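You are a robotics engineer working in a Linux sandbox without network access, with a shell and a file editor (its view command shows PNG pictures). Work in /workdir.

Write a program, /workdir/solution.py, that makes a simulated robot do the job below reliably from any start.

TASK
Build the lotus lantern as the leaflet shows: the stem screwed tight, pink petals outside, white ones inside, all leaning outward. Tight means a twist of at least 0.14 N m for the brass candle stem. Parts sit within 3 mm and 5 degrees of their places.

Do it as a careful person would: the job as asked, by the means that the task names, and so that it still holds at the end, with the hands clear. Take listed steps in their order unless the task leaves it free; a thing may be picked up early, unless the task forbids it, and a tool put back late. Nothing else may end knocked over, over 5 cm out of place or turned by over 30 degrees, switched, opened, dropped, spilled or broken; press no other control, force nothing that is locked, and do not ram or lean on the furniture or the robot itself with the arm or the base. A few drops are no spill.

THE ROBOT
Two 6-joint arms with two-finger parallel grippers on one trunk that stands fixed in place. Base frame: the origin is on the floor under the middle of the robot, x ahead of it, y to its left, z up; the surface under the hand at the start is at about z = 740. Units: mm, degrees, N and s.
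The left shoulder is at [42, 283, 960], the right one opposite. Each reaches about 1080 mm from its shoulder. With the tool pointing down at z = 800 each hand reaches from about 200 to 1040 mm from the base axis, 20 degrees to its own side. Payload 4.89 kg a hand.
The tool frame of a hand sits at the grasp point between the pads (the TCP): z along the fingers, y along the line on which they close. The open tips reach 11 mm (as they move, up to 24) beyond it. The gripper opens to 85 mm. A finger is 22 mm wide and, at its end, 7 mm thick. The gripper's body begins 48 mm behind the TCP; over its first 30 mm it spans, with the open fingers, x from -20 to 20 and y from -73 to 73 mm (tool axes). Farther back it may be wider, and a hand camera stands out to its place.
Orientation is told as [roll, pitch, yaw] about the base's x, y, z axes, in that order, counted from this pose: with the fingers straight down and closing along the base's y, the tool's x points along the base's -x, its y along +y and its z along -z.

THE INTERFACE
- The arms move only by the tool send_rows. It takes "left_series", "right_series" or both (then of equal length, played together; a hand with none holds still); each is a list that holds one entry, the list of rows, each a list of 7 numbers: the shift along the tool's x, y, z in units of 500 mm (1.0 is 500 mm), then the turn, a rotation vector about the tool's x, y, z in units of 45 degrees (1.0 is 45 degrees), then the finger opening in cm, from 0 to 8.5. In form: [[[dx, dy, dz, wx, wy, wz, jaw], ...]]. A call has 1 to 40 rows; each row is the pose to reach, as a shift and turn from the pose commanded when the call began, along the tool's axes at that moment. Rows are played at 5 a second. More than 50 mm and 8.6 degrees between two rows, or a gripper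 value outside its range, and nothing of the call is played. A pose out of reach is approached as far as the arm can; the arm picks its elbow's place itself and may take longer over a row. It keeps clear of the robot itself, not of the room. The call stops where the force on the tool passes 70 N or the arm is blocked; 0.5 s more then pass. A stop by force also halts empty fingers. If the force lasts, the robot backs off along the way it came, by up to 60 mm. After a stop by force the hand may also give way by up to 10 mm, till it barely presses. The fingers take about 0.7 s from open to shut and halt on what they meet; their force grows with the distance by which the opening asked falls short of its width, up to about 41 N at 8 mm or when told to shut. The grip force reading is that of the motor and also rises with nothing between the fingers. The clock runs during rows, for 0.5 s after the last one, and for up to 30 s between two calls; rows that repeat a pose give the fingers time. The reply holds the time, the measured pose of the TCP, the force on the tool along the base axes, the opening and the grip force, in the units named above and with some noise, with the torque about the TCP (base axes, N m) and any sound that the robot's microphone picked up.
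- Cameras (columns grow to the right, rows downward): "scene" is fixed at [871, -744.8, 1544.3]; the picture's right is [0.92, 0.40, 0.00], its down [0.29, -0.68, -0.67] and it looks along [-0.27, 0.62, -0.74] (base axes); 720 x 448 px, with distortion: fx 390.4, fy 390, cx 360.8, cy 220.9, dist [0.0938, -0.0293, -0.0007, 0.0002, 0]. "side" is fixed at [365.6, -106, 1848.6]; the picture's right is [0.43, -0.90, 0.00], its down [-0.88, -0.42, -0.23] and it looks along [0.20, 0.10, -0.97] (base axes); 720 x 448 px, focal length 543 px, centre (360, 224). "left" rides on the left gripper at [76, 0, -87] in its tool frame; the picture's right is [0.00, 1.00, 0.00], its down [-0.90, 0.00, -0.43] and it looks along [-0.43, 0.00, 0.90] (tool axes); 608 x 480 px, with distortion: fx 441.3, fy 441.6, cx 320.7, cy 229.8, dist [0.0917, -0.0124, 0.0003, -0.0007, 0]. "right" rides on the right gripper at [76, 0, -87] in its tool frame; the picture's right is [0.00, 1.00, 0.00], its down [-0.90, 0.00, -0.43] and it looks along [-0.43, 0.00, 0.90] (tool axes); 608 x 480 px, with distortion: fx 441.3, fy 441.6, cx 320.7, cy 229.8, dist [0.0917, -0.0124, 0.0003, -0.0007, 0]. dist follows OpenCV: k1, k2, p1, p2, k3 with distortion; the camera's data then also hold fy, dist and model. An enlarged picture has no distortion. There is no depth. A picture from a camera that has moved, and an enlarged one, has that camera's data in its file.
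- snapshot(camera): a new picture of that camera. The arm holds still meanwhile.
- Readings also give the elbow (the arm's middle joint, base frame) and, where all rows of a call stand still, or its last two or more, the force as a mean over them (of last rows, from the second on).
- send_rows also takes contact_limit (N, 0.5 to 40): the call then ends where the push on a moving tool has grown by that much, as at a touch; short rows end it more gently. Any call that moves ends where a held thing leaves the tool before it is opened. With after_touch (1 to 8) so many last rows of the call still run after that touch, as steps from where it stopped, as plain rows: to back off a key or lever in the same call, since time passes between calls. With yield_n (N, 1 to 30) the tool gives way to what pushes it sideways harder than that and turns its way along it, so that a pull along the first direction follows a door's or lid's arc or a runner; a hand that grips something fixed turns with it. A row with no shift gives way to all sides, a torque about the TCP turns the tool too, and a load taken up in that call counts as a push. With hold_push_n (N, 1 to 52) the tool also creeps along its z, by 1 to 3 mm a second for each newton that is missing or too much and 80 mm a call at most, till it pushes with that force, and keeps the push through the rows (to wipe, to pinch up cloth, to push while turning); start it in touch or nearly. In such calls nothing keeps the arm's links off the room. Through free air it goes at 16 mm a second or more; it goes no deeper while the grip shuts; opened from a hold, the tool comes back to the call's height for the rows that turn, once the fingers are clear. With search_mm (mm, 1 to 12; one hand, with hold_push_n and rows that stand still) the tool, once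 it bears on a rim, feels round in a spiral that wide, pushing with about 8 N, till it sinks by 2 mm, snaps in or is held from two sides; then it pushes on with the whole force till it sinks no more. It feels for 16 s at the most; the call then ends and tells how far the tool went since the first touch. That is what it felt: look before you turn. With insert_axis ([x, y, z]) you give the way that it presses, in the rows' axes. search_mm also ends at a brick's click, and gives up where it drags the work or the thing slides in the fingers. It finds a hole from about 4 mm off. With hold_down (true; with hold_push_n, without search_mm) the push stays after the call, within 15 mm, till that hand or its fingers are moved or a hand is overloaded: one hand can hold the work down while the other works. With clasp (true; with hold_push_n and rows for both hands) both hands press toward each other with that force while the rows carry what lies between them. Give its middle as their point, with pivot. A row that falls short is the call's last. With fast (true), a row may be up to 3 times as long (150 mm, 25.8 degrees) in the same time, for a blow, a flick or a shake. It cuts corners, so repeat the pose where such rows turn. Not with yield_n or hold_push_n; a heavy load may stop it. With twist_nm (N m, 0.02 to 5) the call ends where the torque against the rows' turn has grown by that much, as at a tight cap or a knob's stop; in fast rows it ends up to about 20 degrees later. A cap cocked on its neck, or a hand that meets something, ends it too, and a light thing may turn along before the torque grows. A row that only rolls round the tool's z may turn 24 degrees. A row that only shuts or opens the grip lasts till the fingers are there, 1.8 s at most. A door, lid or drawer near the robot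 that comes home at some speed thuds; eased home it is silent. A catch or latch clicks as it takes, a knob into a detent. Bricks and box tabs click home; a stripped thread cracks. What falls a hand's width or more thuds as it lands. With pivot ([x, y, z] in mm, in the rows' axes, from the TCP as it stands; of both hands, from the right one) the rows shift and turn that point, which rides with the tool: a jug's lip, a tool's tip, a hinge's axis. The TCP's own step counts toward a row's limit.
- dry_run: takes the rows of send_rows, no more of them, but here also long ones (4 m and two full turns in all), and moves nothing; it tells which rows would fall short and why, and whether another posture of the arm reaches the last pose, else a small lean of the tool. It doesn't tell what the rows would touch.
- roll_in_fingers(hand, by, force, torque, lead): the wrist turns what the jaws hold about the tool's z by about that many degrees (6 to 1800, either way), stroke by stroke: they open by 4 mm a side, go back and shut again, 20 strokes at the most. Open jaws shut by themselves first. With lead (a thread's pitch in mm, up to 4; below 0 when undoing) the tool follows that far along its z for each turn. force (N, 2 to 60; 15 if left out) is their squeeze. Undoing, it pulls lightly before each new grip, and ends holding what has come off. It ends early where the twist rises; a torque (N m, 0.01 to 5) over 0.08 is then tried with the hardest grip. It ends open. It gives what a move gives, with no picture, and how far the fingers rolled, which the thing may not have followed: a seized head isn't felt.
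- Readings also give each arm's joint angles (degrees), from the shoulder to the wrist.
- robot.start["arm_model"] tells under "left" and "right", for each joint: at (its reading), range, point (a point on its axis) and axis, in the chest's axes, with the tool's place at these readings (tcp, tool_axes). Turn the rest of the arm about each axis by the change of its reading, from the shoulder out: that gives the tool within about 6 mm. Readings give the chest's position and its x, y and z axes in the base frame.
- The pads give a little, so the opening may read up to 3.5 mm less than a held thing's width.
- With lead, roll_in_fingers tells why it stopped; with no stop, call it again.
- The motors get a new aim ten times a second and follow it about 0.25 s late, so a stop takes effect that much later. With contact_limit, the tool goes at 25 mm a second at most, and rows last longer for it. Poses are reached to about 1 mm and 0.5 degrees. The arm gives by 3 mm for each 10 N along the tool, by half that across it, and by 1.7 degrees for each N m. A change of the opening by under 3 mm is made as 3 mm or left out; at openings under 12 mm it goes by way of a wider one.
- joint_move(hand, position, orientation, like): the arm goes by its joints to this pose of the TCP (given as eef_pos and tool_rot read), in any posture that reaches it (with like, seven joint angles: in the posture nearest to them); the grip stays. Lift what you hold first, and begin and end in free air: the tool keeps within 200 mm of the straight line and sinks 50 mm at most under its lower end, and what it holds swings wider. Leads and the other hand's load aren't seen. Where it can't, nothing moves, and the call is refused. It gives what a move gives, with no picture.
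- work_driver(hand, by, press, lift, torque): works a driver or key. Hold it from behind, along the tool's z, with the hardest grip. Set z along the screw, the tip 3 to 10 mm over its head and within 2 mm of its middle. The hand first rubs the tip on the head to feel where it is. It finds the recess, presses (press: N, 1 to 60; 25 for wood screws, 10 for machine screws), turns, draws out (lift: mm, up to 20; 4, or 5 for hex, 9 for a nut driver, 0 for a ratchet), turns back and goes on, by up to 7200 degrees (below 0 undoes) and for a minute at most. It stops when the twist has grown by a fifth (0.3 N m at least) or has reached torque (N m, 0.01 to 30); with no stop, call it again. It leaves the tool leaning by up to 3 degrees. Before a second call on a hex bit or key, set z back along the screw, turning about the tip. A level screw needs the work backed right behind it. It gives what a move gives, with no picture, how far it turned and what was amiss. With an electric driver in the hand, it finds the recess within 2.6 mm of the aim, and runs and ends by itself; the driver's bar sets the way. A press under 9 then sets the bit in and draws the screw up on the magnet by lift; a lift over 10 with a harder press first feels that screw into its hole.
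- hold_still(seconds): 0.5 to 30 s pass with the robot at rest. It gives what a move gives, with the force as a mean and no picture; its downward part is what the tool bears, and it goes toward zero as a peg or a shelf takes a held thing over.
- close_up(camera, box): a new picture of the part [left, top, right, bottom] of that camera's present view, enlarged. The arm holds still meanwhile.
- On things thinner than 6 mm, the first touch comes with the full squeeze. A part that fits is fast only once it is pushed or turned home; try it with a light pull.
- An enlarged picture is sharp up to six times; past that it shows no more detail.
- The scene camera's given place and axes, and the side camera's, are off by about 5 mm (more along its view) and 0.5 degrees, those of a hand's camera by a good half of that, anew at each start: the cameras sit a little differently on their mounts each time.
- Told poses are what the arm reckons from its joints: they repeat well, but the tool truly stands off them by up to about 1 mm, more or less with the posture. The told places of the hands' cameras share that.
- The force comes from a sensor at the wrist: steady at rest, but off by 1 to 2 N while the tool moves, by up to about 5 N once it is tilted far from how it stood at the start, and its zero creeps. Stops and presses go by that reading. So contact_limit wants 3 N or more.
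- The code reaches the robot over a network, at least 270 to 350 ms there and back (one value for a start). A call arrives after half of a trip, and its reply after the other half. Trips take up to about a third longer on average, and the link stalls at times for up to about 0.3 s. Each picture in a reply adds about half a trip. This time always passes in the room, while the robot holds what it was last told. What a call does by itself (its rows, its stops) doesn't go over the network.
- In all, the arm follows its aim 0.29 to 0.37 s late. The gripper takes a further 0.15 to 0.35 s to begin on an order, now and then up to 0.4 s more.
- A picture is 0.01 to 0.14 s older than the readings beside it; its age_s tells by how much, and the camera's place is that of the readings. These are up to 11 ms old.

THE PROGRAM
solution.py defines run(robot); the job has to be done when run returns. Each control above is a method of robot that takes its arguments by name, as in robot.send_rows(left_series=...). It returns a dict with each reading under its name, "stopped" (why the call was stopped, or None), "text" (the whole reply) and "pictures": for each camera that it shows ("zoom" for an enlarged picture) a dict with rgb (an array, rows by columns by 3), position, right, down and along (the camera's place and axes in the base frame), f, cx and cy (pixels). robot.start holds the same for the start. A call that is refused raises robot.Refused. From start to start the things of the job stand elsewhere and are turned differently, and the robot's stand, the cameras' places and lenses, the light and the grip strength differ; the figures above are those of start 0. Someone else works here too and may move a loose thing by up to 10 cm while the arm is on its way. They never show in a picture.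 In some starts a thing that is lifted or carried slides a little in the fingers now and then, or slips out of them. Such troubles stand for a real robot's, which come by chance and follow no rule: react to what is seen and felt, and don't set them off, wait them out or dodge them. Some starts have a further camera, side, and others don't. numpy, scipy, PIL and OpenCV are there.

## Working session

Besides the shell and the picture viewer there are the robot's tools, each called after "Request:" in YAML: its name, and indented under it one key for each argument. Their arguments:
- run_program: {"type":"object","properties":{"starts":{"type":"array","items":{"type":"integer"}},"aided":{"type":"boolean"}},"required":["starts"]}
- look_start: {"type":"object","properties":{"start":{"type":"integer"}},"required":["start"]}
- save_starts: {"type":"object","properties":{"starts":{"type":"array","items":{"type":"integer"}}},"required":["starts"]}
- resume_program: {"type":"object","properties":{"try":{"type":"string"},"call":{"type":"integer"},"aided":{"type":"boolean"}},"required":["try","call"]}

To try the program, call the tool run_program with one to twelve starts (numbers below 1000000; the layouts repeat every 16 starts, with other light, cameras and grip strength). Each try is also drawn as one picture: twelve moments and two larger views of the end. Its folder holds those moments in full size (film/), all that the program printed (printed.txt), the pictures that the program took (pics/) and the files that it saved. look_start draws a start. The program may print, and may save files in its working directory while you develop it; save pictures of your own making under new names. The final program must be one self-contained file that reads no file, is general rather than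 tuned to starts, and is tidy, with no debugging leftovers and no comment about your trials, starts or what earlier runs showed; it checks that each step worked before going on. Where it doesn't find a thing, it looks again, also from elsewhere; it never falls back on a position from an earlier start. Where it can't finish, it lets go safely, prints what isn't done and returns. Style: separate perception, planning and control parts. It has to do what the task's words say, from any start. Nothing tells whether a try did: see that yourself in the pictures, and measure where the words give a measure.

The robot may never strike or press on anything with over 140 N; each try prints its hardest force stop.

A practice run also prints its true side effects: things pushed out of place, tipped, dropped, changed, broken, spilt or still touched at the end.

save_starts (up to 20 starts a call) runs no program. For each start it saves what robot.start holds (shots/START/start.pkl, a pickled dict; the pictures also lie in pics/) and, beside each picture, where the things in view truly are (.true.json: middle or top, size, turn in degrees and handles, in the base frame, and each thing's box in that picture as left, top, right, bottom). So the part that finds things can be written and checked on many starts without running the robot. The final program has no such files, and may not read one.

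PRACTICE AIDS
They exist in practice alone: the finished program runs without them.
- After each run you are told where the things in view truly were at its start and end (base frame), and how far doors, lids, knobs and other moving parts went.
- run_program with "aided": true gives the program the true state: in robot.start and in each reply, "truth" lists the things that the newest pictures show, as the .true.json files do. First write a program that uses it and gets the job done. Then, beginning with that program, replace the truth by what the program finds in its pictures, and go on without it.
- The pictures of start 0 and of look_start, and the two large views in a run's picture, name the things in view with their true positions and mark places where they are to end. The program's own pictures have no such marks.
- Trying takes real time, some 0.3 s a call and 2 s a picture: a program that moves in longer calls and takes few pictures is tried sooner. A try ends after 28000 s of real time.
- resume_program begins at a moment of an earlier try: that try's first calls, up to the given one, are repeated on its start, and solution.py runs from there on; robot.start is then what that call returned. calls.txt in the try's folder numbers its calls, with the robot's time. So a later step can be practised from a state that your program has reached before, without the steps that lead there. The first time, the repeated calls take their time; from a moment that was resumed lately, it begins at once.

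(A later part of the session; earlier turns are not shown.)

```bash
cd /workdir; cat src/00_head.py src/10_robot.py src/20_parts.py
```

```text
"""Build the lotus lantern with two arms.

The order is the leaflet's: stem screwed onto the base, liner into the stem, tealight into
the liner, six pink petals into the outer slots, six white petals into the inner slots.

The file has five parts: geometry, models of the robot and the parts, perception, planning
and control.  Lengths are in mm and angles in degrees.  A pose is a 4 x 4 matrix, in the
robot's base frame unless its name says otherwise.
"""
import itertools
from dataclasses import dataclass, field, replace
from functools import cached_property, lru_cache

import cv2
import numpy as np
from scipy import ndimage
from scipy.optimize import linear_sum_assignment
from scipy.spatial import cKDTree
from scipy.spatial.distance import cdist
from scipy.spatial.transform import Rotation

cv2.setNumThreads(1)


# ======================================================================================
# Geometry
# ======================================================================================

UP = np.array([0.0, 0.0, 1.0])
TOOL_DOWN = np.diag([-1.0, 1.0, -1.0])


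def unit(v):
    v = np.asarray(v, float)
    return v / np.maximum(np.linalg.norm(v, axis=-1, keepdims=True), 1e-12)


def wrap(angle, period=360.0):
    return (angle + period / 2) % period - period / 2


def heading(degrees):
    return np.array([np.cos(np.radians(degrees)), np.sin(np.radians(degrees)), 0.0])


def azimuth(v):
    return float(np.degrees(np.arctan2(v[1], v[0])))


def angle_between(a, b):
    return float(np.degrees(np.arccos(np.clip(unit(a) @ unit(b), -1, 1))))


def turn(vector):
    """Rotation matrix of a rotation vector."""
    return cv2.Rodrigues(np.radians(np.asarray(vector, float)))[0]


def turn_vector(rotation):
    return Rotation.from_matrix(rotation).as_rotvec(degrees=True)


def turn_x(angle):
    return turn([angle, 0, 0])


def turn_y(angle):
    return turn([0, angle, 0])


def turn_z(angle):
    return turn([0, 0, angle])


def pose_of(position=(0, 0, 0), rotation=np.eye(3)):
    pose = np.eye(4)
    pose[:3, :3], pose[:3, 3] = rotation, position
    return pose


def inverse(pose):
    return pose_of(-pose[:3, :3].T @ pose[:3, 3], pose[:3, :3].T)


def transform(pose, points):
    return np.asarray(points, float) @ pose[:3, :3].T + pose[:3, 3]


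def shifted(pose, offset):
    return pose_of(pose[:3, 3] + offset, pose[:3, :3])


def backed(pose, distance):
    """The pose drawn back along its own z axis."""
    return shifted(pose, -distance * pose[:3, 2])


def turned_about(pose, rotation, point):
    return pose_of(point + rotation @ (pose[:3, 3] - point), rotation @ pose[:3, :3])


def gap_between(a, b):
    """Distance and angle between two poses."""
    cosine = (np.trace(a[:3, :3].T @ b[:3, :3]) - 1) / 2
    return (float(np.linalg.norm(a[:3, 3] - b[:3, 3])),
            float(np.degrees(np.arccos(np.clip(cosine, -1, 1)))))


def blend(a, b, share):
    step = turn_vector(a[:3, :3].T @ b[:3, :3])
    return pose_of(a[:3, 3] + share * (b[:3, 3] - a[:3, 3]), a[:3, :3] @ turn(share * step))


def circle(radius, z=0.0, count=48):
    angles = np.linspace(0, 2 * np.pi, count, endpoint=False)
    return np.c_[radius * np.cos(angles), radius * np.sin(angles), np.full(count, z)]


def grid(*axes):
    return np.stack(np.meshgrid(*axes, indexing="ij"), -1).reshape(-1, len(axes))


def span(low, high, step):
    return np.linspace(low, high, max(2, int(np.ceil(abs(high - low) / step)) + 1))


def box_corners(low, high):
    return grid(*zip(low, high))


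def box_distances(points, low, high):
    """How far points are from a box along its axes; negative inside."""
    return np.maximum(low - points, points - high).max(axis=-1)


def segment_distances(points, a, b):
    share = np.clip((points - a) @ (b - a) / max((b - a) @ (b - a), 1e-9), 0, 1)
    return np.linalg.norm(points - a - share[:, None] * (b - a), axis=1)


# ======================================================================================
# Models: the robot
# ======================================================================================

HANDS = ("left", "right")
SIDE = {"left": 1.0, "right": -1.0}
OTHER = {"left": "right", "right": "left"}
WIDE_OPEN = 85.0
CAMERA_MOUNT = pose_of([76.2, 0.0, -86.1], turn_y(-25.5) @ turn_z(90))
SLIM_BOXES = np.array([True, True, False] * 2 + [False] * 5)        # which of gripper_boxes()
HAND_OUTLINE = np.concatenate([box_corners((-21, -75, -100), (21, 75, 20)),
                               box_corners((-59, -22, -128), (104, 22, -80))])


def finger_reach(opening):
    """How far the fingertips stand beyond the TCP; the linkage swings them out as it shuts."""
    return float(np.sqrt(57.5 ** 2 - (opening / 2 - 5.5) ** 2) - 33.0)


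def finger_boxes(opening):
    """Pads, finger backs and knuckles as (low corner, high corner) in the tool frame."""
    tip, inner = finger_reach(opening), opening / 2
    one_side = [((-11, inner, tip - 38), (11, inner + 7, tip)),
                ((-7, inner + 7, tip - 38), (7, inner + 14, tip - 6)),
                ((-19, inner - 2, tip - 52), (19, inner + 30, tip - 37))]
    mirrored = [((lo[0], -hi[1], lo[2]), (hi[0], -lo[1], hi[2])) for lo, hi in one_side]
    return np.array(one_side + mirrored, float)


def gripper_boxes(opening):
    """The whole hand: fingers, linkage, body, camera and connector."""
    tip, outer = finger_reach(opening), min(opening / 2 + 42, 75)
    body = [((-20, -outer, tip - 68), (20, outer, tip - 50)),
            ((-21, -75, -100), (21, 75, tip - 66)),
            ((-39, -42, -200), (39, 42, -98)),
            ((30, -16, -128), (104, 16, -80)),
            ((-59, -22, -122), (-28, 22, -80))]
    return np.concatenate([finger_boxes(opening), np.array(body, float)])


@lru_cache(maxsize=None)
def hand_points(opening):
    """Points all through the hand, and which of them belong to the fingers' ends."""
    groups = [grid(*(span(low, high, 6 if slim else 19) for low, high in box.T))
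              for box, slim in zip(gripper_boxes(opening), SLIM_BOXES)]
    return np.concatenate(groups), np.repeat(SLIM_BOXES, [len(group) for group in groups])


@dataclass
class Posture:
    """An arm's joint angles, balls over its links, its hand's corners, its leeway in degrees."""
    joints: np.ndarray
    balls: np.ndarray
    radii: np.ndarray
    hand: np.ndarray
    leeway: float

    @property
    def roll(self):
        return self.joints[5]

    def distance_to(self, other):
        return min((cdist(self.balls, other.balls) - self.radii[:, None] - other.radii).min(),
                   (cdist(self.hand, other.balls) - other.radii).min())


class Kinematics:
    """Closed-form inverse kinematics of one arm in its working posture (elbow up).

    The left arm is the mirror image of the right one, so both are solved as a right arm."""

    def __init__(self, hand, model, chest):
        self.mirror = np.array([1.0, -SIDE[hand], 1.0])
        points = (np.array(model["point"], float) + chest) * self.mirror
        tcp = (np.array(model["tcp"], float) + chest) * self.mirror
        lateral = heading(model["at"][0] + 90)
        self.shoulder = points[0]
        self.shoulder_offset = (points[1] - points[0]) @ lateral
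        self.wrist_offset = (points[5] - points[0]) @ lateral
        self.upper, self.fore = (np.linalg.norm(d - (d @ lateral) * lateral)
                                 for d in (points[3] - points[1], points[4] - points[3]))
        self.wrist_length = abs((tcp - points[5]) @ (np.array(model["axis"][5]) * self.mirror))
        self.tool_length = abs((tcp - points[5]) @ (np.array(model["axis"][6]) * self.mirror))
        self.limits = np.delete(np.array(model["range"], float), 2, axis=0)

    def solve(self, tool):
        """The posture that puts the tool at this pose; None when it is out of reach."""
        x, z = tool[:3, 0] * self.mirror, tool[:3, 2] * self.mirror
        wrist = tool[:3, 3] * self.mirror - self.tool_length * z
        offset = wrist - self.shoulder
        radius = np.hypot(offset[0], offset[1])
        if radius < self.wrist_offset + 20:
            return None
        pan = azimuth(offset) - np.degrees(np.arcsin(self.wrist_offset / radius))
        ahead, lateral = heading(pan), heading(pan + 90)
        link = unit(z @ ahead * UP - z[2] * ahead)
        bend = wrist - self.wrist_length * link
        forward, up = (bend - self.shoulder) @ ahead, bend[2] - self.shoulder[2]
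        cosine = ((forward ** 2 + up ** 2 - self.upper ** 2 - self.fore ** 2)
                  / (2 * self.upper * self.fore))
        if abs(cosine) >= 1:
            return None
        elbow = np.arccos(cosine)
        lift = np.arctan2(forward, up) - np.arctan2(self.fore * np.sin(elbow),
                                                    self.upper + self.fore * cosine)
        pitch = lift + elbow + np.pi / 2 - np.arctan2(link @ ahead, link[2])
        swing = np.arccos(z @ lateral)
        sideways = np.sin(swing) * lateral - np.cos(swing) * unit(z - (z @ lateral) * lateral)
        roll = np.arctan2(x @ sideways, -x @ link)
        joints = np.r_[pan, np.degrees([lift, elbow, pitch, swing, roll])]
        elbow_at = self.shoulder + self.upper * (np.sin(lift) * ahead + np.cos(lift) * UP)
        inward = self.shoulder_offset * lateral
        forearm_end = bend - self.wrist_offset * lateral
        links = [(self.shoulder + inward, elbow_at + inward, 62.0, 8),
                 (elbow_at, forearm_end, 50.0, 9),
                 (forearm_end, bend, 52.0, 4),
                 (bend - 15 * link, wrist, 48.0, 4),
                 (wrist - 15 * z, wrist + 100 * z, 44.0, 4)]
        balls = np.concatenate([np.linspace(a, b, count) for a, b, _, count in links])
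        radii = np.concatenate([[radius] * count for _, _, radius, count in links])
        hand = transform(tool, HAND_OUTLINE) * self.mirror
        from_trunk = min(np.min(balls[-12:, 0] - radii[-12:]) - 30, hand[:, 0].min() - 90,
                         segment_distances(hand, *links[0][:2]).min() - 85)
        leeway = min(np.min(joints - self.limits[:, 0]), np.min(self.limits[:, 1] - joints),
                     joints[2] - 14, 159 - joints[2], joints[4] - 20, 160 - joints[4],
                     from_trunk / 3)
        return Posture(joints, balls * self.mirror, radii, hand * self.mirror, float(leeway))

# ======================================================================================
# Models: the parts
# ======================================================================================

TABLE_Z = 740.0
WORK_MIDDLE, WORK_HALF_SIZE = np.array([620.0, -50.0]), np.array([420.0, 640.0])
RACK_TOP = TABLE_Z + 20.0
BASE_RADIUS, BASE_TOP, STUD_HEIGHT = 85.0, TABLE_Z + 24.0, 9.0
SLOT_RING = {"pink": (68.0, 0.0), "white": (44.0, 30.0)}        # radius, angle of the first slot
SLOT_LENGTH, SLOT_WIDTH, SLOT_DEPTH = 16.6, 4.4, 12.0
RESTING_LEAN = 4.0                      # a tab has play, so its petal sags outward by this much


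@dataclass
class Edges:
    """Points on a part's visible edges, each with the direction in which it gets brighter."""
    points: np.ndarray
    brighter: np.ndarray
    visible: np.ndarray
    weight: np.ndarray


def slot_pose(base, colour, index):
    """Middle of a slot's mouth: x along the slot, y outward, z up."""
    radius, first = SLOT_RING[colour]
    angle = first + 60.0 * index
    return base @ pose_of(radius * heading(angle), turn_z(angle - 90))


class BaseShape:
    """The lantern base.  Its frame is in the middle of its top, x through an outer slot."""
    layer, slack = "green", 0.15

    def __init__(self):
        along, across = np.linspace(-0.4, 0.4, 6), np.array([-0.15, 0.15])
        mouth = [((a * SLOT_LENGTH, s * SLOT_WIDTH / 2, 0), (0, s, 0))
                 for s in (1, -1) for a in along]
        mouth += [((s * SLOT_LENGTH / 2, a * SLOT_WIDTH, 0), (s, 0, 0))
                  for s in (1, -1) for a in across]
        points, outward = np.array(mouth, float).transpose(1, 0, 2)
        slots = [slot_pose(np.eye(4), colour, i) for colour in SLOT_RING for i in range(6)]
        self.slots = np.array([slot[:3, 3] for slot in slots])
        self.points = np.concatenate([transform(slot, points) for slot in slots])
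        self.outward = np.concatenate([outward @ slot[:3, :3].T for slot in slots])

    def edges(self, eye):
        count = len(self.points)
        return Edges(self.points, self.outward, np.ones(count, bool), np.ones(count))


class PetalShape:
    """A petal: a glass blade, bent but not cupped, in a brass rim on a brass tab.

    Its frame is in the middle of the tab's end: x across, y the way it leans, z up the tab."""
    layer, slack = "blue", 0.15
    RIM, GLASS = 1.27, 1.0                 # radius of the rim, half the thickness of the glass
    TAB = np.array([15.6, 3.3, 18.6])

    def __init__(self, width, rests, half_widths, leans, heights):
        self.width = width                 # as the fingers feel it
        self.rests = rests                 # turns about x: flat on the table, propped on a board
        self.rim = np.c_[half_widths, leans, heights]
        widest = self.rim[:, 0] > self.rim[:, 0].max() - 0.6
        self.waist = self.rim[widest].mean(axis=0) * [0, 1, 1]
        self.tip = self.rim[-1] * [0, 1, 1]
        tab = grid([-7.8, 0, 7.8], [0], span(0, self.TAB[2], 5))
        self.cloud = np.concatenate([tab] + [self.rim * [s, 1, 1]
                                             for s in np.linspace(-1, 1, 7)])
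        self.trace_rim()

    def resting(self, rotation, floor=TABLE_Z):
        """The pose, at the origin of the floor plan, in which it touches a floor so turned."""
        return pose_of([0, 0, floor + self.RIM - (self.cloud @ rotation[2]).min()], rotation)

    def trace_rim(self):
        """Points all round the rim's wire, each with its directions."""
        loop = np.concatenate([self.rim, self.rim[::-1] * [-1, 1, 1], self.rim[:1]])
        rise = unit(np.diff(self.rim, axis=0) * [0, 1, 1])
        rise = np.concatenate([rise, rise[-1:], rise[::-1], rise[:1]])
        counts = [2] * (len(self.rim) - 1)
        counts = counts + [1] + counts + [6]
        piece = np.repeat(np.arange(len(counts)), counts)
        share = np.concatenate([(np.arange(n) + 0.5) / n for n in counts])
        self.wire = loop[piece] + share[:, None] * np.diff(loop, axis=0)[piece]
        self.along = unit(np.diff(loop, axis=0))[piece]
        self.normal = np.cross(rise, [1, 0, 0])[piece]
        self.inward = np.cross(self.along, self.normal)
        self.free = piece < len(counts) - 1

    def hides(self, points, eye):
        """Which of the points lie behind the blade or the tab when seen from the eye."""
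        profile = np.r_[[self.TAB * [0.5, 0, 0]], self.rim]
        start, step = profile[:-1], np.diff(profile, axis=0)
        ray = (eye - points)[:, None]
        gap = start - points[:, None]
        cross = ray[..., 1] * step[:, 2] - ray[..., 2] * step[:, 1] + 1e-9
        far = (gap[..., 1] * step[:, 2] - gap[..., 2] * step[:, 1]) / cross
        share = (gap[..., 1] * ray[..., 2] - gap[..., 2] * ray[..., 1]) / cross
        across = np.abs(points[:, None, 0] + far * ray[..., 0])
        return np.any((share >= 0) & (share <= 1) & (far * np.linalg.norm(ray, axis=2) > 6)
                      & (far < 1) & (across < start[:, 0] + share * step[:, 0] + 2), axis=1)

    def glass_edges(self, eye):
        """Where the bright glass meets the rim, and the rim meets what lies behind it."""
        sight = unit(eye - self.wire)
        facing = np.sum(self.normal * sight, axis=1)
        normal = self.normal * np.sign(facing)[:, None]
        flank = unit(np.cross(sight, self.along))
        flank *= np.sign(np.sum(flank * self.inward, axis=1))[:, None]
        overhung = np.sum(flank * normal, axis=1) * self.RIM > self.GLASS
        seam = np.sqrt(self.RIM ** 2 - self.GLASS ** 2) * self.inward + self.GLASS * normal
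        inner = self.wire + np.where(overhung[:, None], self.RIM * flank, seam)
        return [(inner, flank, np.abs(facing) > np.where(self.free, 0.25, 0.5), 1.0),
                (self.wire - self.RIM * flank, -flank, self.free & (np.abs(facing) > 0.12), 0.35)]

    def tab_edges(self, eye):
        """The outline of the tab, which is dark in blue light."""
        corner = self.TAB * [0.5, 0.5, 1.0]
        found = []
        for start, end, faces, count in (
                [((x, y, 0), (x, y, 1), ((x, 0, 0), (0, y, 0)), 5)
                 for x in (1, -1) for y in (1, -1)]
                + [((x, -1, 0), (x, 1, 0), ((x, 0, 0), (0, 0, -1)), 1) for x in (1, -1)]
                + [((-1, y, 0), (1, y, 0), ((0, y, 0), (0, 0, -1)), 6) for y in (1, -1)]):
            start, end, faces = corner * start, corner * end, np.array(faces, float)
            points = start + np.outer((np.arange(count) + 1) / (count + 1), end - start)
            sight = unit(eye - points)
            outward = unit(np.cross(sight, end - start))
            outward *= np.sign(outward @ faces.sum(axis=0))[:, None]
            found.append((points, outward, np.prod(sight @ faces.T, axis=1) < 0, 0.6))
        return found

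    def edges(self, eye):
        groups = self.glass_edges(eye) + self.tab_edges(eye)
        points, brighter, visible = (np.concatenate([g[i] for g in groups]) for i in range(3))
        weight = np.concatenate([np.full(len(g[0]), g[3]) for g in groups])
        return Edges(points, brighter, visible & ~self.hides(points, eye), weight)


class RoundShape:
    """The stem, the liner or the tealight.  Its frame is in the middle of its top.

    `seat`: how high over the base it ends up.  `entry`: how much higher it stands if it
    misses its place, and how far it has to sink from there to be in."""
    slack = 0.6

    def __init__(self, radius, height, wall, layer, seat, entry, grip_depth):
        self.radius, self.height, self.wall, self.layer = radius, height, wall, layer
        self.top_when_built = BASE_TOP + seat + height
        self.entry, self.grip_depth = entry, grip_depth
        self.width = 2 * radius
        self.cloud = np.concatenate([circle(radius, z, 24) for z in (0, -wall)]
                                    + [circle(radius / 2, -height, 8)])

    def hides(self, points, eye):
        """Which of the points, all lower than its top, lie behind it when seen from the eye."""
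        hidden = np.zeros(len(points), bool)
        for z in (0.0, -self.wall / 2, -self.wall):
            share = (z - points[:, 2]) / (eye[2] - points[:, 2])
            crossing = points[:, :2] + share[:, None] * (eye - points)[:, :2]
            hidden |= (share > 0.02) & (np.linalg.norm(crossing, axis=1) < self.radius + 1.0)
        return hidden

    def edges(self, eye):
        points, outward = circle(self.radius), circle(1.0)
        ones = np.ones(len(points))
        if self.layer == "blue":           # pale wax against a grey cup
            return Edges(points, -outward, ones > 0, ones)
        near_side = np.sum(outward * (eye - points), axis=1) > 0
        return Edges(points - np.outer(near_side, self.wall * UP), outward, ones > 0, ones)


class RingsShape:
    """The circular edges that a round part shows from close by, each as (radius, height)."""
    layer, slack = "colour", 0.25

    def __init__(self, top, skirt=()):
        self.points = np.concatenate([circle(*ring) for ring in (*top, *skirt)])
        self.outward = unit(self.points * [1, 1, 0])
        self.on_top = np.arange(len(self.points)) < len(circle(1.0)) * len(top)

    def edges(self, eye):
        near_side = np.sum(self.outward * unit(eye - self.points), axis=1) > 0.15
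        return Edges(self.points, self.outward, self.on_top | near_side,
                     np.full(len(self.points), 0.9))


class RackShape:
    """A wooden board with slots.  Its frame is in the middle of its top."""
    layer, slack = "greyness", 1.0

    def __init__(self, depth, width):
        self.half = np.array([depth, width]) / 2
        along = np.linspace(-0.95, 0.95, 14)[:, None]
        sides = [np.array(side) for side in ((1, 0), (-1, 0), (0, 1), (0, -1))]
        outline = np.concatenate([(side + along * side[::-1]) * self.half for side in sides])
        self.points = np.c_[outline, np.zeros(len(outline))]
        self.outward = np.repeat([[*side, 0.0] for side in sides], len(along), axis=0)

    def covers(self, x, y):
        return (np.abs(x) < self.half[0]) & (np.abs(y) < self.half[1])

    def edges(self, eye):
        near_side = np.sum(self.outward * (eye - self.points), axis=1) > 0
        ones = np.ones(len(self.points))
        return Edges(self.points - np.outer(near_side, (RACK_TOP - TABLE_Z) * UP), self.outward,
                     ones > 0, ones)


class LeafletShape:
    """The leaflet on its stand.  Its frame is in the middle of its lower edge, x to the wall."""
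    layer, slack = "blue", 2.0
    HALF_WIDTH, DEPTH, WALL = 210.0, 195.0, 225.0
    TOP = np.array([160.0, 0.0, 250.0])

    def edges(self, eye):
        lower = np.outer(np.linspace(-0.97, 0.97, 30), [0, self.HALF_WIDTH, 0])
        rising = np.outer(np.linspace(0.04, 0.8, 12), self.TOP)
        points = np.concatenate([lower, rising + [0, self.HALF_WIDTH, 0],
                                 rising - [0, self.HALF_WIDTH, 0]])
        inward = np.repeat([unit(self.TOP), [0, -1, 0], [0, 1, 0]], [30, 12, 12], axis=0)
        return Edges(points, inward, np.ones(len(points), bool), np.ones(len(points)))

    def hides(self, points, eye):
        normal = np.cross(self.TOP, [0, 1, 0])
        share = (points @ normal) / ((points - eye) @ normal + 1e-9)
        hit = points + share[:, None] * (eye - points)
        return ((share > 0) & (share < 1) & (np.abs(hit[:, 1]) < self.HALF_WIDTH + 5)
                & (hit[:, 2] > -5) & (hit[:, 2] < self.TOP[2] + 5))


ROUND = {
    "stem": RoundShape(27.5, 36.0, 9.0, "greyness", seat=0.0, entry=(9.0, 3.2), grip_depth=13.0),
    "liner": RoundShape(23.5, 16.0, 13.5, "greyness", seat=30.0, entry=(6.0, 3.5), grip_depth=7.0),
    "tealight": RoundShape(19.0, 20.0, 20.0, "blue", seat=36.0, entry=(10.0, 7.5), grip_depth=7.0)}
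RINGS = {"stem": RingsShape([(27.5, 0.0), (24.0, 0.0)], [(27.5, -9.0)]),
         "liner": RingsShape([(23.5, -1.2), (20.9, -1.2)], [(23.5, -16.0)]),
         "tealight": RingsShape([(19.0, -0.2)])}
PETAL = {
    "pink": PetalShape(
        53.4, (-48, -35),
        [7.61, 11.20, 14.72, 17.56, 19.87, 22.29, 23.58, 24.90, 26.07, 26.61, 26.79, 26.82,
         26.12, 24.77, 23.37, 20.56, 17.74, 14.03, 9.90, 5.64, 1.08],
        [0.03, 0.95, 2.75, 4.83, 7.45, 10.42, 13.85, 17.51, 21.20, 25.00, 28.85, 32.72, 36.75,
         40.81, 44.90, 49.04, 53.02, 56.89, 60.50, 63.78, 66.80],
        [18.42, 22.96, 27.22, 31.33, 35.07, 38.48, 41.36, 43.89, 46.35, 48.59, 50.73, 52.83,
         54.62, 56.37, 58.12, 59.81, 61.91, 64.21, 66.92, 70.06, 73.46]),
    "white": PetalShape(
        41.3, (109, 92),
        [7.97, 9.99, 11.95, 13.91, 15.89, 17.68, 18.62, 19.77, 20.43, 20.76, 20.83, 20.75,
         19.79, 18.90, 17.56, 15.40, 13.25, 10.41, 7.39, 4.40, 0.97],
        [0.06, 0.08, 0.66, 1.45, 2.48, 3.68, 5.32, 6.98, 8.59, 10.22, 11.81, 13.37, 15.04,
         16.55, 18.02, 19.37, 20.51, 21.44, 22.09, 22.31, 22.40],
        [18.71, 22.76, 26.75, 30.70, 34.57, 38.38, 42.00, 45.59, 49.18, 52.73, 56.26, 59.78,
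         63.21, 66.70, 70.18, 73.70, 77.29, 80.93, 84.60, 88.33, 92.06])}
SHAPE = {**ROUND, **PETAL}              # in the order of the leaflet
ON_TOP = {"stem": "liner", "liner": "tealight"}
NAMES = {"stem": "stem", "liner": "liner", "tealight": "tealight",
         "pink": "pink petal", "white": "white petal"}
BASE = BaseShape()
RACKS = (RackShape(190.0, 224.0), RackShape(190.0, 200.0))
LEAFLET = LeafletShape()
```

```bash
cd /workdir; cat src/25_scene.py src/30_vision.py; cat src/50_body.py
```

```text
# ======================================================================================
# Models: the scene
# ======================================================================================

@dataclass(eq=False)
class Part:
    """A petal, the stem, the liner or the tealight, and how well the pictures bore it out."""
    kind: str
    pose: np.ndarray
    support: float = 1.0

    @cached_property
    def cloud(self):
        return transform(self.pose, SHAPE[self.kind].cloud)

    @property
    def middle(self):
        return transform(self.pose, PETAL[self.kind].waist if self.kind in PETAL else [0, 0, 0])

    def hides(self, points, eye):
        to_part = inverse(self.pose)
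        return SHAPE[self.kind].hides(transform(to_part, points), transform(to_part, eye))


def places_of(kind):
    """A place in the lantern is (kind, number of the slot or 0)."""
    return [(kind, index) for index in range(6 if kind in PETAL else 1)]


@dataclass
class Scene:
    """What stands on the table, and which places in the lantern are filled."""
    base: np.ndarray
    leaflet: np.ndarray = None
    racks: list = field(default_factory=list)
    loose: list = field(default_factory=list)
    filled: list = field(default_factory=list)
    ground: np.ndarray = None           # outline of an area that is known to be table

    def seat(self, place, lean=RESTING_LEAN):
        """The pose that a part has in its place."""
        kind, index = place
        if kind in ROUND:
            return pose_of([*self.base[:2, 3], ROUND[kind].top_when_built])
        return slot_pose(self.base, kind, index) @ pose_of([0, 0, -SLOT_DEPTH], turn_x(-lean))

    @property
    def built(self):
        return [Part(place[0], self.seat(place)) for place in self.filled]

    def free_places(self, kind):
        return [place for place in places_of(kind) if place not in self.filled]

    def floor(self, points):
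        """The height of the table, the board or the base under each point."""
        points = np.atleast_2d(points)
        height = np.full(len(points), TABLE_Z)
        for shape, pose in self.racks:
            height[shape.covers(*transform(inverse(pose), points).T[:2])] = RACK_TOP
        height[np.linalg.norm(points[:, :2] - self.base[:2, 3], axis=1) < BASE_RADIUS] = BASE_TOP
        return height

    def outline_ground(self):
        """Whatever lies between things that stand on the table is table, too."""
        points = [transform(self.base, circle(BASE_RADIUS)),
                  *([part.middle, part.pose[:3, 3]] for part in self.loose if part.support > 0.45),
                  *(transform(pose, shape.points) for shape, pose in self.racks)]
        if self.ground is not None:
            points.append(np.c_[self.ground[:, 0], np.zeros(len(self.ground))])
        if self.leaflet is not None:
            points.append(transform(self.leaflet, [[0, s * LEAFLET.HALF_WIDTH, 0] for s in (1, -1)]))
        self.ground = cv2.convexHull(np.concatenate(points)[:, :2].astype(np.float32))

    def inset(self, point):
        """How far a point lies inside the known ground."""
        return cv2.pointPolygonTest(self.ground, (float(point[0]), float(point[1])), True)

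    def spots(self, step, inset):
        """A grid of points on the table, this far or more from the end of the known ground."""
        low, high = WORK_MIDDLE - WORK_HALF_SIZE, WORK_MIDDLE + WORK_HALF_SIZE
        points = grid(span(low[0], high[0], step), span(low[1], high[1], step), [TABLE_Z])
        return points[[self.inset(point) >= inset for point in points]]

    def off_limits(self, point, eye):
        """Whether what seems to lie at this point is print on the leaflet, or beyond our reach."""
        if np.any(np.abs(point[:2] - WORK_MIDDLE) > WORK_HALF_SIZE):
            return True
        if self.leaflet is None:
            return False
        to_leaflet = inverse(self.leaflet)
        return bool(LEAFLET.hides(transform(to_leaflet, [point]), transform(to_leaflet, eye))[0])

    def screen(self, *others):
        """A test for points that the built parts, or these others, hide from an eye."""
        parts = self.built + list(others)

        def hidden(points, eye):
            return np.any([part.hides(points, eye) for part in parts]
                          + [np.zeros(len(points), bool)], axis=0)
        return hidden

# ======================================================================================
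# Perception: pictures and the fitting of shapes to them
# ======================================================================================

class View:
    """A picture from a hand's camera, with the pose and the opening of that hand."""

    def __init__(self, picture, hand, tool, opening, mount):
        self.rgb = picture["rgb"]
        self.hand, self.tool, self.opening = hand, tool, opening
        self.pose = tool @ mount
        self.focal = np.array([picture["f"], picture.get("fy", picture["f"])], float)
        self.centre = np.array([picture["cx"], picture["cy"]], float)
        self.distortion = np.array(picture.get("dist", np.zeros(5)), float)
        self.size = np.array(self.rgb.shape[1::-1])

    @property
    def eye(self):
        return self.pose[:3, 3]

    def project(self, points):
        local = (np.atleast_2d(points) - self.eye) @ self.pose[:3, :3]
        x, y = np.clip(local[:, :2] / np.maximum(local[:, 2:], 1e-3), -2, 2).T
        k1, k2, p1, p2, k3 = self.distortion
        r2 = x * x + y * y
        bulge = np.minimum(r2, 1.2)
        gain = 1 + k1 * bulge + k2 * bulge ** 2 + k3 * bulge ** 3
        return self.centre + self.focal * np.c_[x * gain + 2 * p1 * x * y + p2 * (r2 + 2 * x * x),
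                                                y * gain + p1 * (r2 + 2 * y * y) + 2 * p2 * x * y]

    def rays(self, pixels):
        flat = (np.atleast_2d(pixels) - self.centre) / self.focal
        flat = cv2.undistortPoints(flat[:, None], np.eye(3), self.distortion)[:, 0]
        return unit(np.c_[flat, np.ones(len(flat))] @ self.pose[:3, :3].T)

    def on_level(self, pixels, z):
        """The points at height z that these pixels show."""
        rays = self.rays(pixels)
        return self.eye + rays * ((z - self.eye[2]) / np.minimum(rays[:, 2:], -0.05))

    def scale(self, point):
        """Pixels per mm at a point."""
        return self.focal[0] / max((point - self.eye) @ self.pose[:3, 2], 1.0)

    def contains(self, pixels, margin=0):
        return np.all((pixels >= margin) & (pixels <= self.size - 1 - margin), axis=-1)

    def behind_fingers(self, points):
        to_tool = inverse(self.tool)
        return blocked_by(finger_boxes(self.opening) + [[-1.0], [1.0]],
                          transform(to_tool, self.eye), transform(to_tool, points))

    def sees(self, points, margin=3):
        return self.contains(self.project(points), margin) & ~self.behind_fingers(points)

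    def sample(self, image, pixels):
        """The image's values at an array (rows, columns, 2) of pixels."""
        pixels = pixels.astype(np.float32)
        return cv2.remap(image, pixels[..., 0], pixels[..., 1], cv2.INTER_LINEAR,
                         borderMode=cv2.BORDER_REPLICATE)

    @cached_property
    def layers(self):
        """The pictures in which the parts' edges show best."""
        rgb = self.rgb.astype(np.float32)
        red, green, blue = cv2.split(rgb)
        glare = 2 * np.maximum(np.minimum(red, green) - 205, 0)
        return {"green": green, "blue": blue, "colour": 100 * np.log(rgb + 25),
                "greyness": 600 * blue / (red + green + blue + 12) - glare}

    @cached_property
    def clear(self):
        """1 where the picture shows the room, 0 where the hand's own fingers may be."""
        mask = np.ones(self.rgb.shape[:2], np.uint8)
        for low, high in finger_boxes(self.opening) + [[-1.5], [1.5]]:
            corners = self.project(transform(self.tool, box_corners(low, high)))
            cv2.fillConvexPoly(mask, cv2.convexHull(corners.astype(np.int32)), 0)
        return mask

    @cached_property
    def colours(self):
        """The picture divided by the colour of the grey table, which undoes the colour cast."""
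        pixels = grid(np.arange(4, self.size[0], 8), np.arange(4, self.size[1], 8))
        spots = self.on_level(pixels, TABLE_Z)
        seen = self.rgb[pixels[:, 1], pixels[:, 0]].astype(float) + 1
        greyish = ((self.clear[pixels[:, 1], pixels[:, 0]] > 0)
                   & (seen.min(axis=1) > 0.72 * seen.max(axis=1)) & (seen.max(axis=1) > 30))
        central = greyish & np.all(np.abs(spots[:, :2] - [660, -80]) < [240, 450], axis=1)
        chosen = seen[central if central.sum() > 150 else greyish]
        if len(chosen) == 0:
            chosen = seen
        level = chosen.mean(axis=1, keepdims=True)
        grey = np.median(chosen / level, axis=0) * np.median(level)
        return cv2.GaussianBlur((self.rgb / grey).astype(np.float32), (0, 0), 0.6)


def blocked_by(boxes, eye, points):
    """Which of the lines from the eye to the points pass through one of the boxes."""
    rays = points - eye
    rays = np.where(np.abs(rays) < 1e-9, 1e-9, rays)[:, None, None]
    crossings = (boxes - eye) / rays
    enter = crossings.min(axis=2).max(axis=2)
    leave = crossings.max(axis=2).min(axis=2)
    return np.any((enter < leave) & (enter < 1) & (leave > 0), axis=1)


@dataclass
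class Matches:
    """Edge points of a shape and where one view shows them."""
    view: View
    points: np.ndarray
    pixels: np.ndarray
    normals: np.ndarray
    weight: np.ndarray
    expected: float

    def errors(self, pose, bleed=0.0):
        """In pixels.  `bleed` is how far blur makes the bright side of the main edges grow."""
        return np.sum((self.view.project(transform(pose, self.points)) - self.pixels)
                      * self.normals, axis=1) - bleed * (self.weight == 1)


def match_edges(view, shape, pose, reach, hidden=None):
    """Look for each visible edge point within `reach` mm to either side of where it should be."""
    edges = shape.edges(transform(inverse(pose), view.eye))
    points = transform(pose, edges.points)
    usable = edges.visible & view.sees(points)
    if hidden is not None:
        usable &= ~hidden(points, view.eye)
    if not usable.any():
        return Matches(view, np.zeros((0, 3)), np.zeros((0, 2)), np.zeros((0, 2)), np.zeros(0), 0)
    points, weight = points[usable], edges.weight[usable]
    pixels = view.project(points)
    normals = unit(view.project(points + 0.1 * edges.brighter[usable] @ pose[:3, :3].T) - pixels)
    scale = view.scale(points.mean(axis=0))
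    limit = max(reach * scale, 1.5)
    steps = np.arange(-np.ceil(limit) - 3, np.ceil(limit) + 3.1, 0.5)
    lines = pixels[:, None] + steps[:, None] * normals[:, None]
    beside = normals[:, None, ::-1] * [1, -1] * np.clip(0.4 * scale, 0.5, 2.0)
    image = view.layers[shape.layer]
    profile = sum(view.sample(image, lines + k * beside) for k in (-1, 0, 1)) / 3
    slope = 2 * ndimage.gaussian_filter1d(profile, 1.5, axis=1, order=1)
    if slope.ndim == 3:                 # any change of colour will do, whichever way
        slope = np.linalg.norm(slope, axis=2)
    score = slope * np.exp(-0.7 * (steps / limit) ** 2) * (np.abs(steps) <= limit)
    best = np.clip(score.argmax(axis=1), 1, len(steps) - 2)
    before, peak, after = (slope[np.arange(len(best)), best + k] for k in (-1, 0, 1))
    offset = steps[best] + 0.25 * np.clip((before - after)
                                          / np.minimum(before - 2 * peak + after, -1e-6), -2, 2)
    strong = np.percentile(peak[weight == weight.max()], 70)
    found = peak > np.maximum(2.0, np.where(weight == 1, 0.3, 0.08) * strong)
    return Matches(view, edges.points[usable][found], (pixels + offset[:, None] * normals)[found],
                   normals[found], weight[found], float(weight.sum()))


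def solve_robustly(errors, weights, tolerances, spread, start, rounds=3):
    """Parameters near zero (by `spread`) that make the errors small; outliers count little."""
    values, spread = np.array(start, float), np.asarray(spread, float)
    for _ in range(rounds):
        now = errors(values)
        slopes = np.array([errors(values + 0.01 * step) - now
                           for step in np.eye(len(values))]).T / 0.01
        trust = weights / (tolerances ** 2 + now ** 2)
        information = slopes.T @ (slopes * trust[:, None]) + np.diag(spread ** -2)
        values -= np.linalg.solve(information, slopes.T @ (trust * now) + values / spread ** 2)
    return values, information


def motion_of(values):
    """The small motion given by a shift and a rotation vector."""
    return pose_of(values[:3], turn(values[3:6]))


@dataclass
class Fit:
    pose: np.ndarray
    support: float          # share of the expected edges that were found in their place
    evidence: float         # weighted number of those edges
    values: np.ndarray


def fit_shape(shape, views, guess, frame, spread, reaches, hidden=None):
    """Move a shape from `guess` until its edges lie on those in the views.

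    `spread` tells how far it may shift along and turn about the axes of `frame`."""
    local = inverse(frame) @ guess

    def pose_at(values):
        return frame @ motion_of(values) @ local

    values, matches, scales = np.zeros(7), [], None
    for reach in reaches:
        matches = [match_edges(view, shape, pose_at(values), reach, hidden) for view in views]
        weights = np.concatenate([m.weight for m in matches])
        if len(weights) < 8:
            return Fit(guess, 0.0, 0.0, values)
        scales = np.concatenate([np.full(len(m.weight), m.view.scale(guess[:3, 3]))
                                 for m in matches])
        values, _ = solve_robustly(
            lambda v: np.concatenate([m.errors(pose_at(v), v[6]) for m in matches]),
            0.25 * weights, np.maximum(0.35, 0.25 * reach * scales), [*spread, 0.3], values,
            rounds=2)
    errors = np.concatenate([m.errors(pose_at(values), values[6]) for m in matches])
    evidence = float(weights @ np.exp(-0.5 * (errors / (0.4 + shape.slack * scales)) ** 2))
    return Fit(pose_at(values), evidence / sum(m.expected for m in matches), evidence, values)

# ======================================================================================
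# Control: moving the arms and taking pictures
# ======================================================================================

ROWS_PER_CALL = 40
TOUCH = 4.0                             # N
WIDTH_TOLERANCE = 2.5
DELICATE = ("liner", "tealight")        # held with about half the force


class Setback(Exception):
    """A step went wrong in a way that a new look and a new try may mend."""


class Arm:
    """What is known of one arm: where it is told to be, where it is, and what it feels."""

    def __init__(self, hand, start):
        self.hand = hand
        self.kinematics = Kinematics(hand, start["arm_model"][hand],
                                     np.array(start["chest position"], float))
        self.mount = CAMERA_MOUNT
        self.read(start)
        self.aim = self.tool
        self.opening = min(self.width, WIDE_OPEN)
        self.load = None

    def read(self, reply):
        angles = Rotation.from_euler("xyz", reply[self.hand + "_tool_rot"], degrees=True)
        self.tool = pose_of(reply[self.hand + "_eef_pos"], angles.as_matrix() @ TOOL_DOWN)
        self.width = float(reply[self.hand + "_width"])
        self.force = np.array(reply[self.hand + "_ft_force"], float)
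        self.torque = np.array(reply[self.hand + "_ft_torque"], float)

    @property
    def gap(self):
        """How far apart the fingers stand."""
        return self.load.width if self.load else self.opening

    @property
    def held(self):
        """The pose of the part in the hand."""
        return self.tool @ self.load.pose

    def can_follow(self, path):
        """Whether the poses are in reach, and the wrist needn't unwind between two of them."""
        postures = [self.kinematics.solve(pose) for pose in [self.aim] + path]
        rolls = [posture.roll for posture in postures if posture]
        return all(postures[1:]) and np.abs(np.diff(rolls)).max(initial=0) < 90

    def row(self, pose):
        step = inverse(self.aim) @ pose
        return [*map(float, step[:3, 3] / 500), *map(float, turn_vector(step[:3, :3]) / 45),
                float(np.clip(self.opening, 0, WIDE_OPEN)) / 10]


class Body:
    """The robot's controls in terms of poses."""

    def __init__(self, robot):
        self.robot = robot
        self.arms = {hand: Arm(hand, robot.start) for hand in HANDS}
        self.reply = robot.start

    def take_in(self, reply):
        self.reply = reply
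        for arm in self.arms.values():
            arm.read(reply)

    def play(self, paths, settle=0, **options):
        """Lead the hands along their paths together.

        With options that ask for a stop, it tells whether one came; other stops are setbacks."""
        if not all(self.arms[hand].can_follow(path) for hand, path in paths.items()):
            raise Setback("a pose is out of reach")
        length = max(map(len, paths.values())) + settle
        rest = {self.arms[hand]: path + path[-1:] * (length - len(path))
                for hand, path in paths.items()}
        while any(rest.values()):
            count = min(self.rows_that_fit(arm, path) for arm, path in rest.items())
            series = {arm.hand + "_series": [[arm.row(pose) for pose in path[:count]]]
                      for arm, path in rest.items()}
            self.take_in(self.robot.send_rows(**series, **options))
            stopped = self.reply["stopped"]
            short = any(np.any(np.array(gap_between(arm.tool, path[count - 1])) > [10, 5])
                        for arm, path in rest.items())
            for arm, path in rest.items():
                arm.aim = arm.tool if stopped or short else path[count - 1]
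                del path[:count]
            self.check_loads()
            if stopped and options:
                return True
            if stopped or short:
                raise Setback(stopped or "an arm fell short of its aim")
        return False

    def check_loads(self):
        for arm in self.arms.values():
            if arm.load and abs(arm.width - arm.load.width) > WIDTH_TOLERANCE:
                kind, arm.load = arm.load.kind, None
                raise Setback(f"the {NAMES[kind]} left the {arm.hand} hand")

    @staticmethod
    def rows_that_fit(arm, path):
        """How many of these poses one call can take; a row can't turn by more than half a turn."""
        fits = [gap_between(arm.aim, pose)[1] < 172 for pose in path[:ROWS_PER_CALL]]
        return (fits + [False]).index(False)

    def move(self, hand, goal, step=ROW_SHIFT, settle=0):
        self.play({hand: line(self.arms[hand].aim, goal, step)}, settle)

    def line_up(self, hand, goal, tolerance):
        """Move to the goal, and mend what the readings show to be missing."""
        arm = self.arms[hand]
        self.move(hand, goal, step=15, settle=1)
        for _ in range(3):
            arm.aim = arm.tool
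            if np.linalg.norm(np.cross((goal - arm.tool)[:3, 3], UP)) < tolerance:
                break
            self.move(hand, goal, settle=1)

    def feel_way(self, hand, goal, gentle=8.0, force=TOUCH):
        """Move slowly to the goal, the last mm more so.  Tells whether a touch ended it."""
        start = self.arms[hand].aim
        distance = gap_between(start, goal)[0]
        if distance < gentle + 2:
            path = line(start, goal, 1.5)
        else:
            knee = blend(start, goal, 1 - gentle / distance)
            path = line(start, knee, 4.0) + line(knee, goal, 1.5)
        return self.play({hand: path}, contact_limit=force)

    def set_fingers(self, hand, opening):
        arm = self.arms[hand]
        arm.opening = opening
        self.move(hand, arm.aim)

    def grasp(self, hand, load):
        """Shut on a part, and check by the width that it is between the fingers."""
        arm = self.arms[hand]
        self.set_fingers(hand, load.width - 4 if load.kind in DELICATE else 0)
        if abs(arm.width - load.width) > WIDTH_TOLERANCE:
            raise Setback(f"the fingers shut to {arm.width:.0f} mm on the {NAMES[load.kind]}")
        arm.load = replace(load, width=arm.width)

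    def release(self, hand, play=RELEASE_PLAY):
        arm = self.arms[hand]
        arm.load = None
        self.set_fingers(hand, min(arm.width + play, WIDE_OPEN))

    def roll(self, hand, **options):
        """Turn a screwed part stroke by stroke.  Tells whether it stopped by itself."""
        arm = self.arms[hand]
        arm.load = None
        self.take_in(self.robot.roll_in_fingers(hand=hand, force=20, **options))
        arm.aim, arm.opening = arm.tool, arm.width
        return bool(self.reply["stopped"])

    def look(self, hand, points=None):
        """A picture from a hand's camera; given points, an enlarged one that holds them all."""
        arm = self.arms[hand]
        if points is None:
            picture = self.robot.snapshot(camera=hand)["pictures"][hand]
        else:
            picture = self.robot.close_up(camera=hand,
                                          box=self.frame_for(hand, points))["pictures"]["zoom"]
        axes = Rotation.from_matrix(np.c_[picture["right"], picture["down"], picture["along"]])
        tool = pose_of(arm.tool[:3, 3], axes.as_matrix() @ CAMERA_MOUNT[:3, :3].T)
        return View(picture, hand, tool, min(arm.width + 1, WIDE_OPEN), arm.mount)

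    def frame_for(self, hand, points):
        arm = self.arms[hand]
        whole = View(self.robot.start["pictures"][hand], hand, arm.tool, arm.width, arm.mount)
        pixels = np.clip(whole.project(points), 0, whole.size)
        low, high = pixels.min(axis=0), pixels.max(axis=0)
        size = whole.size * np.clip(np.max((high - low) / whole.size), 0.2, 1.0)
        corner = np.clip((low + high - size) / 2, 0, whole.size - size)
        return [int(v) for v in np.r_[corner, corner + size]]
```

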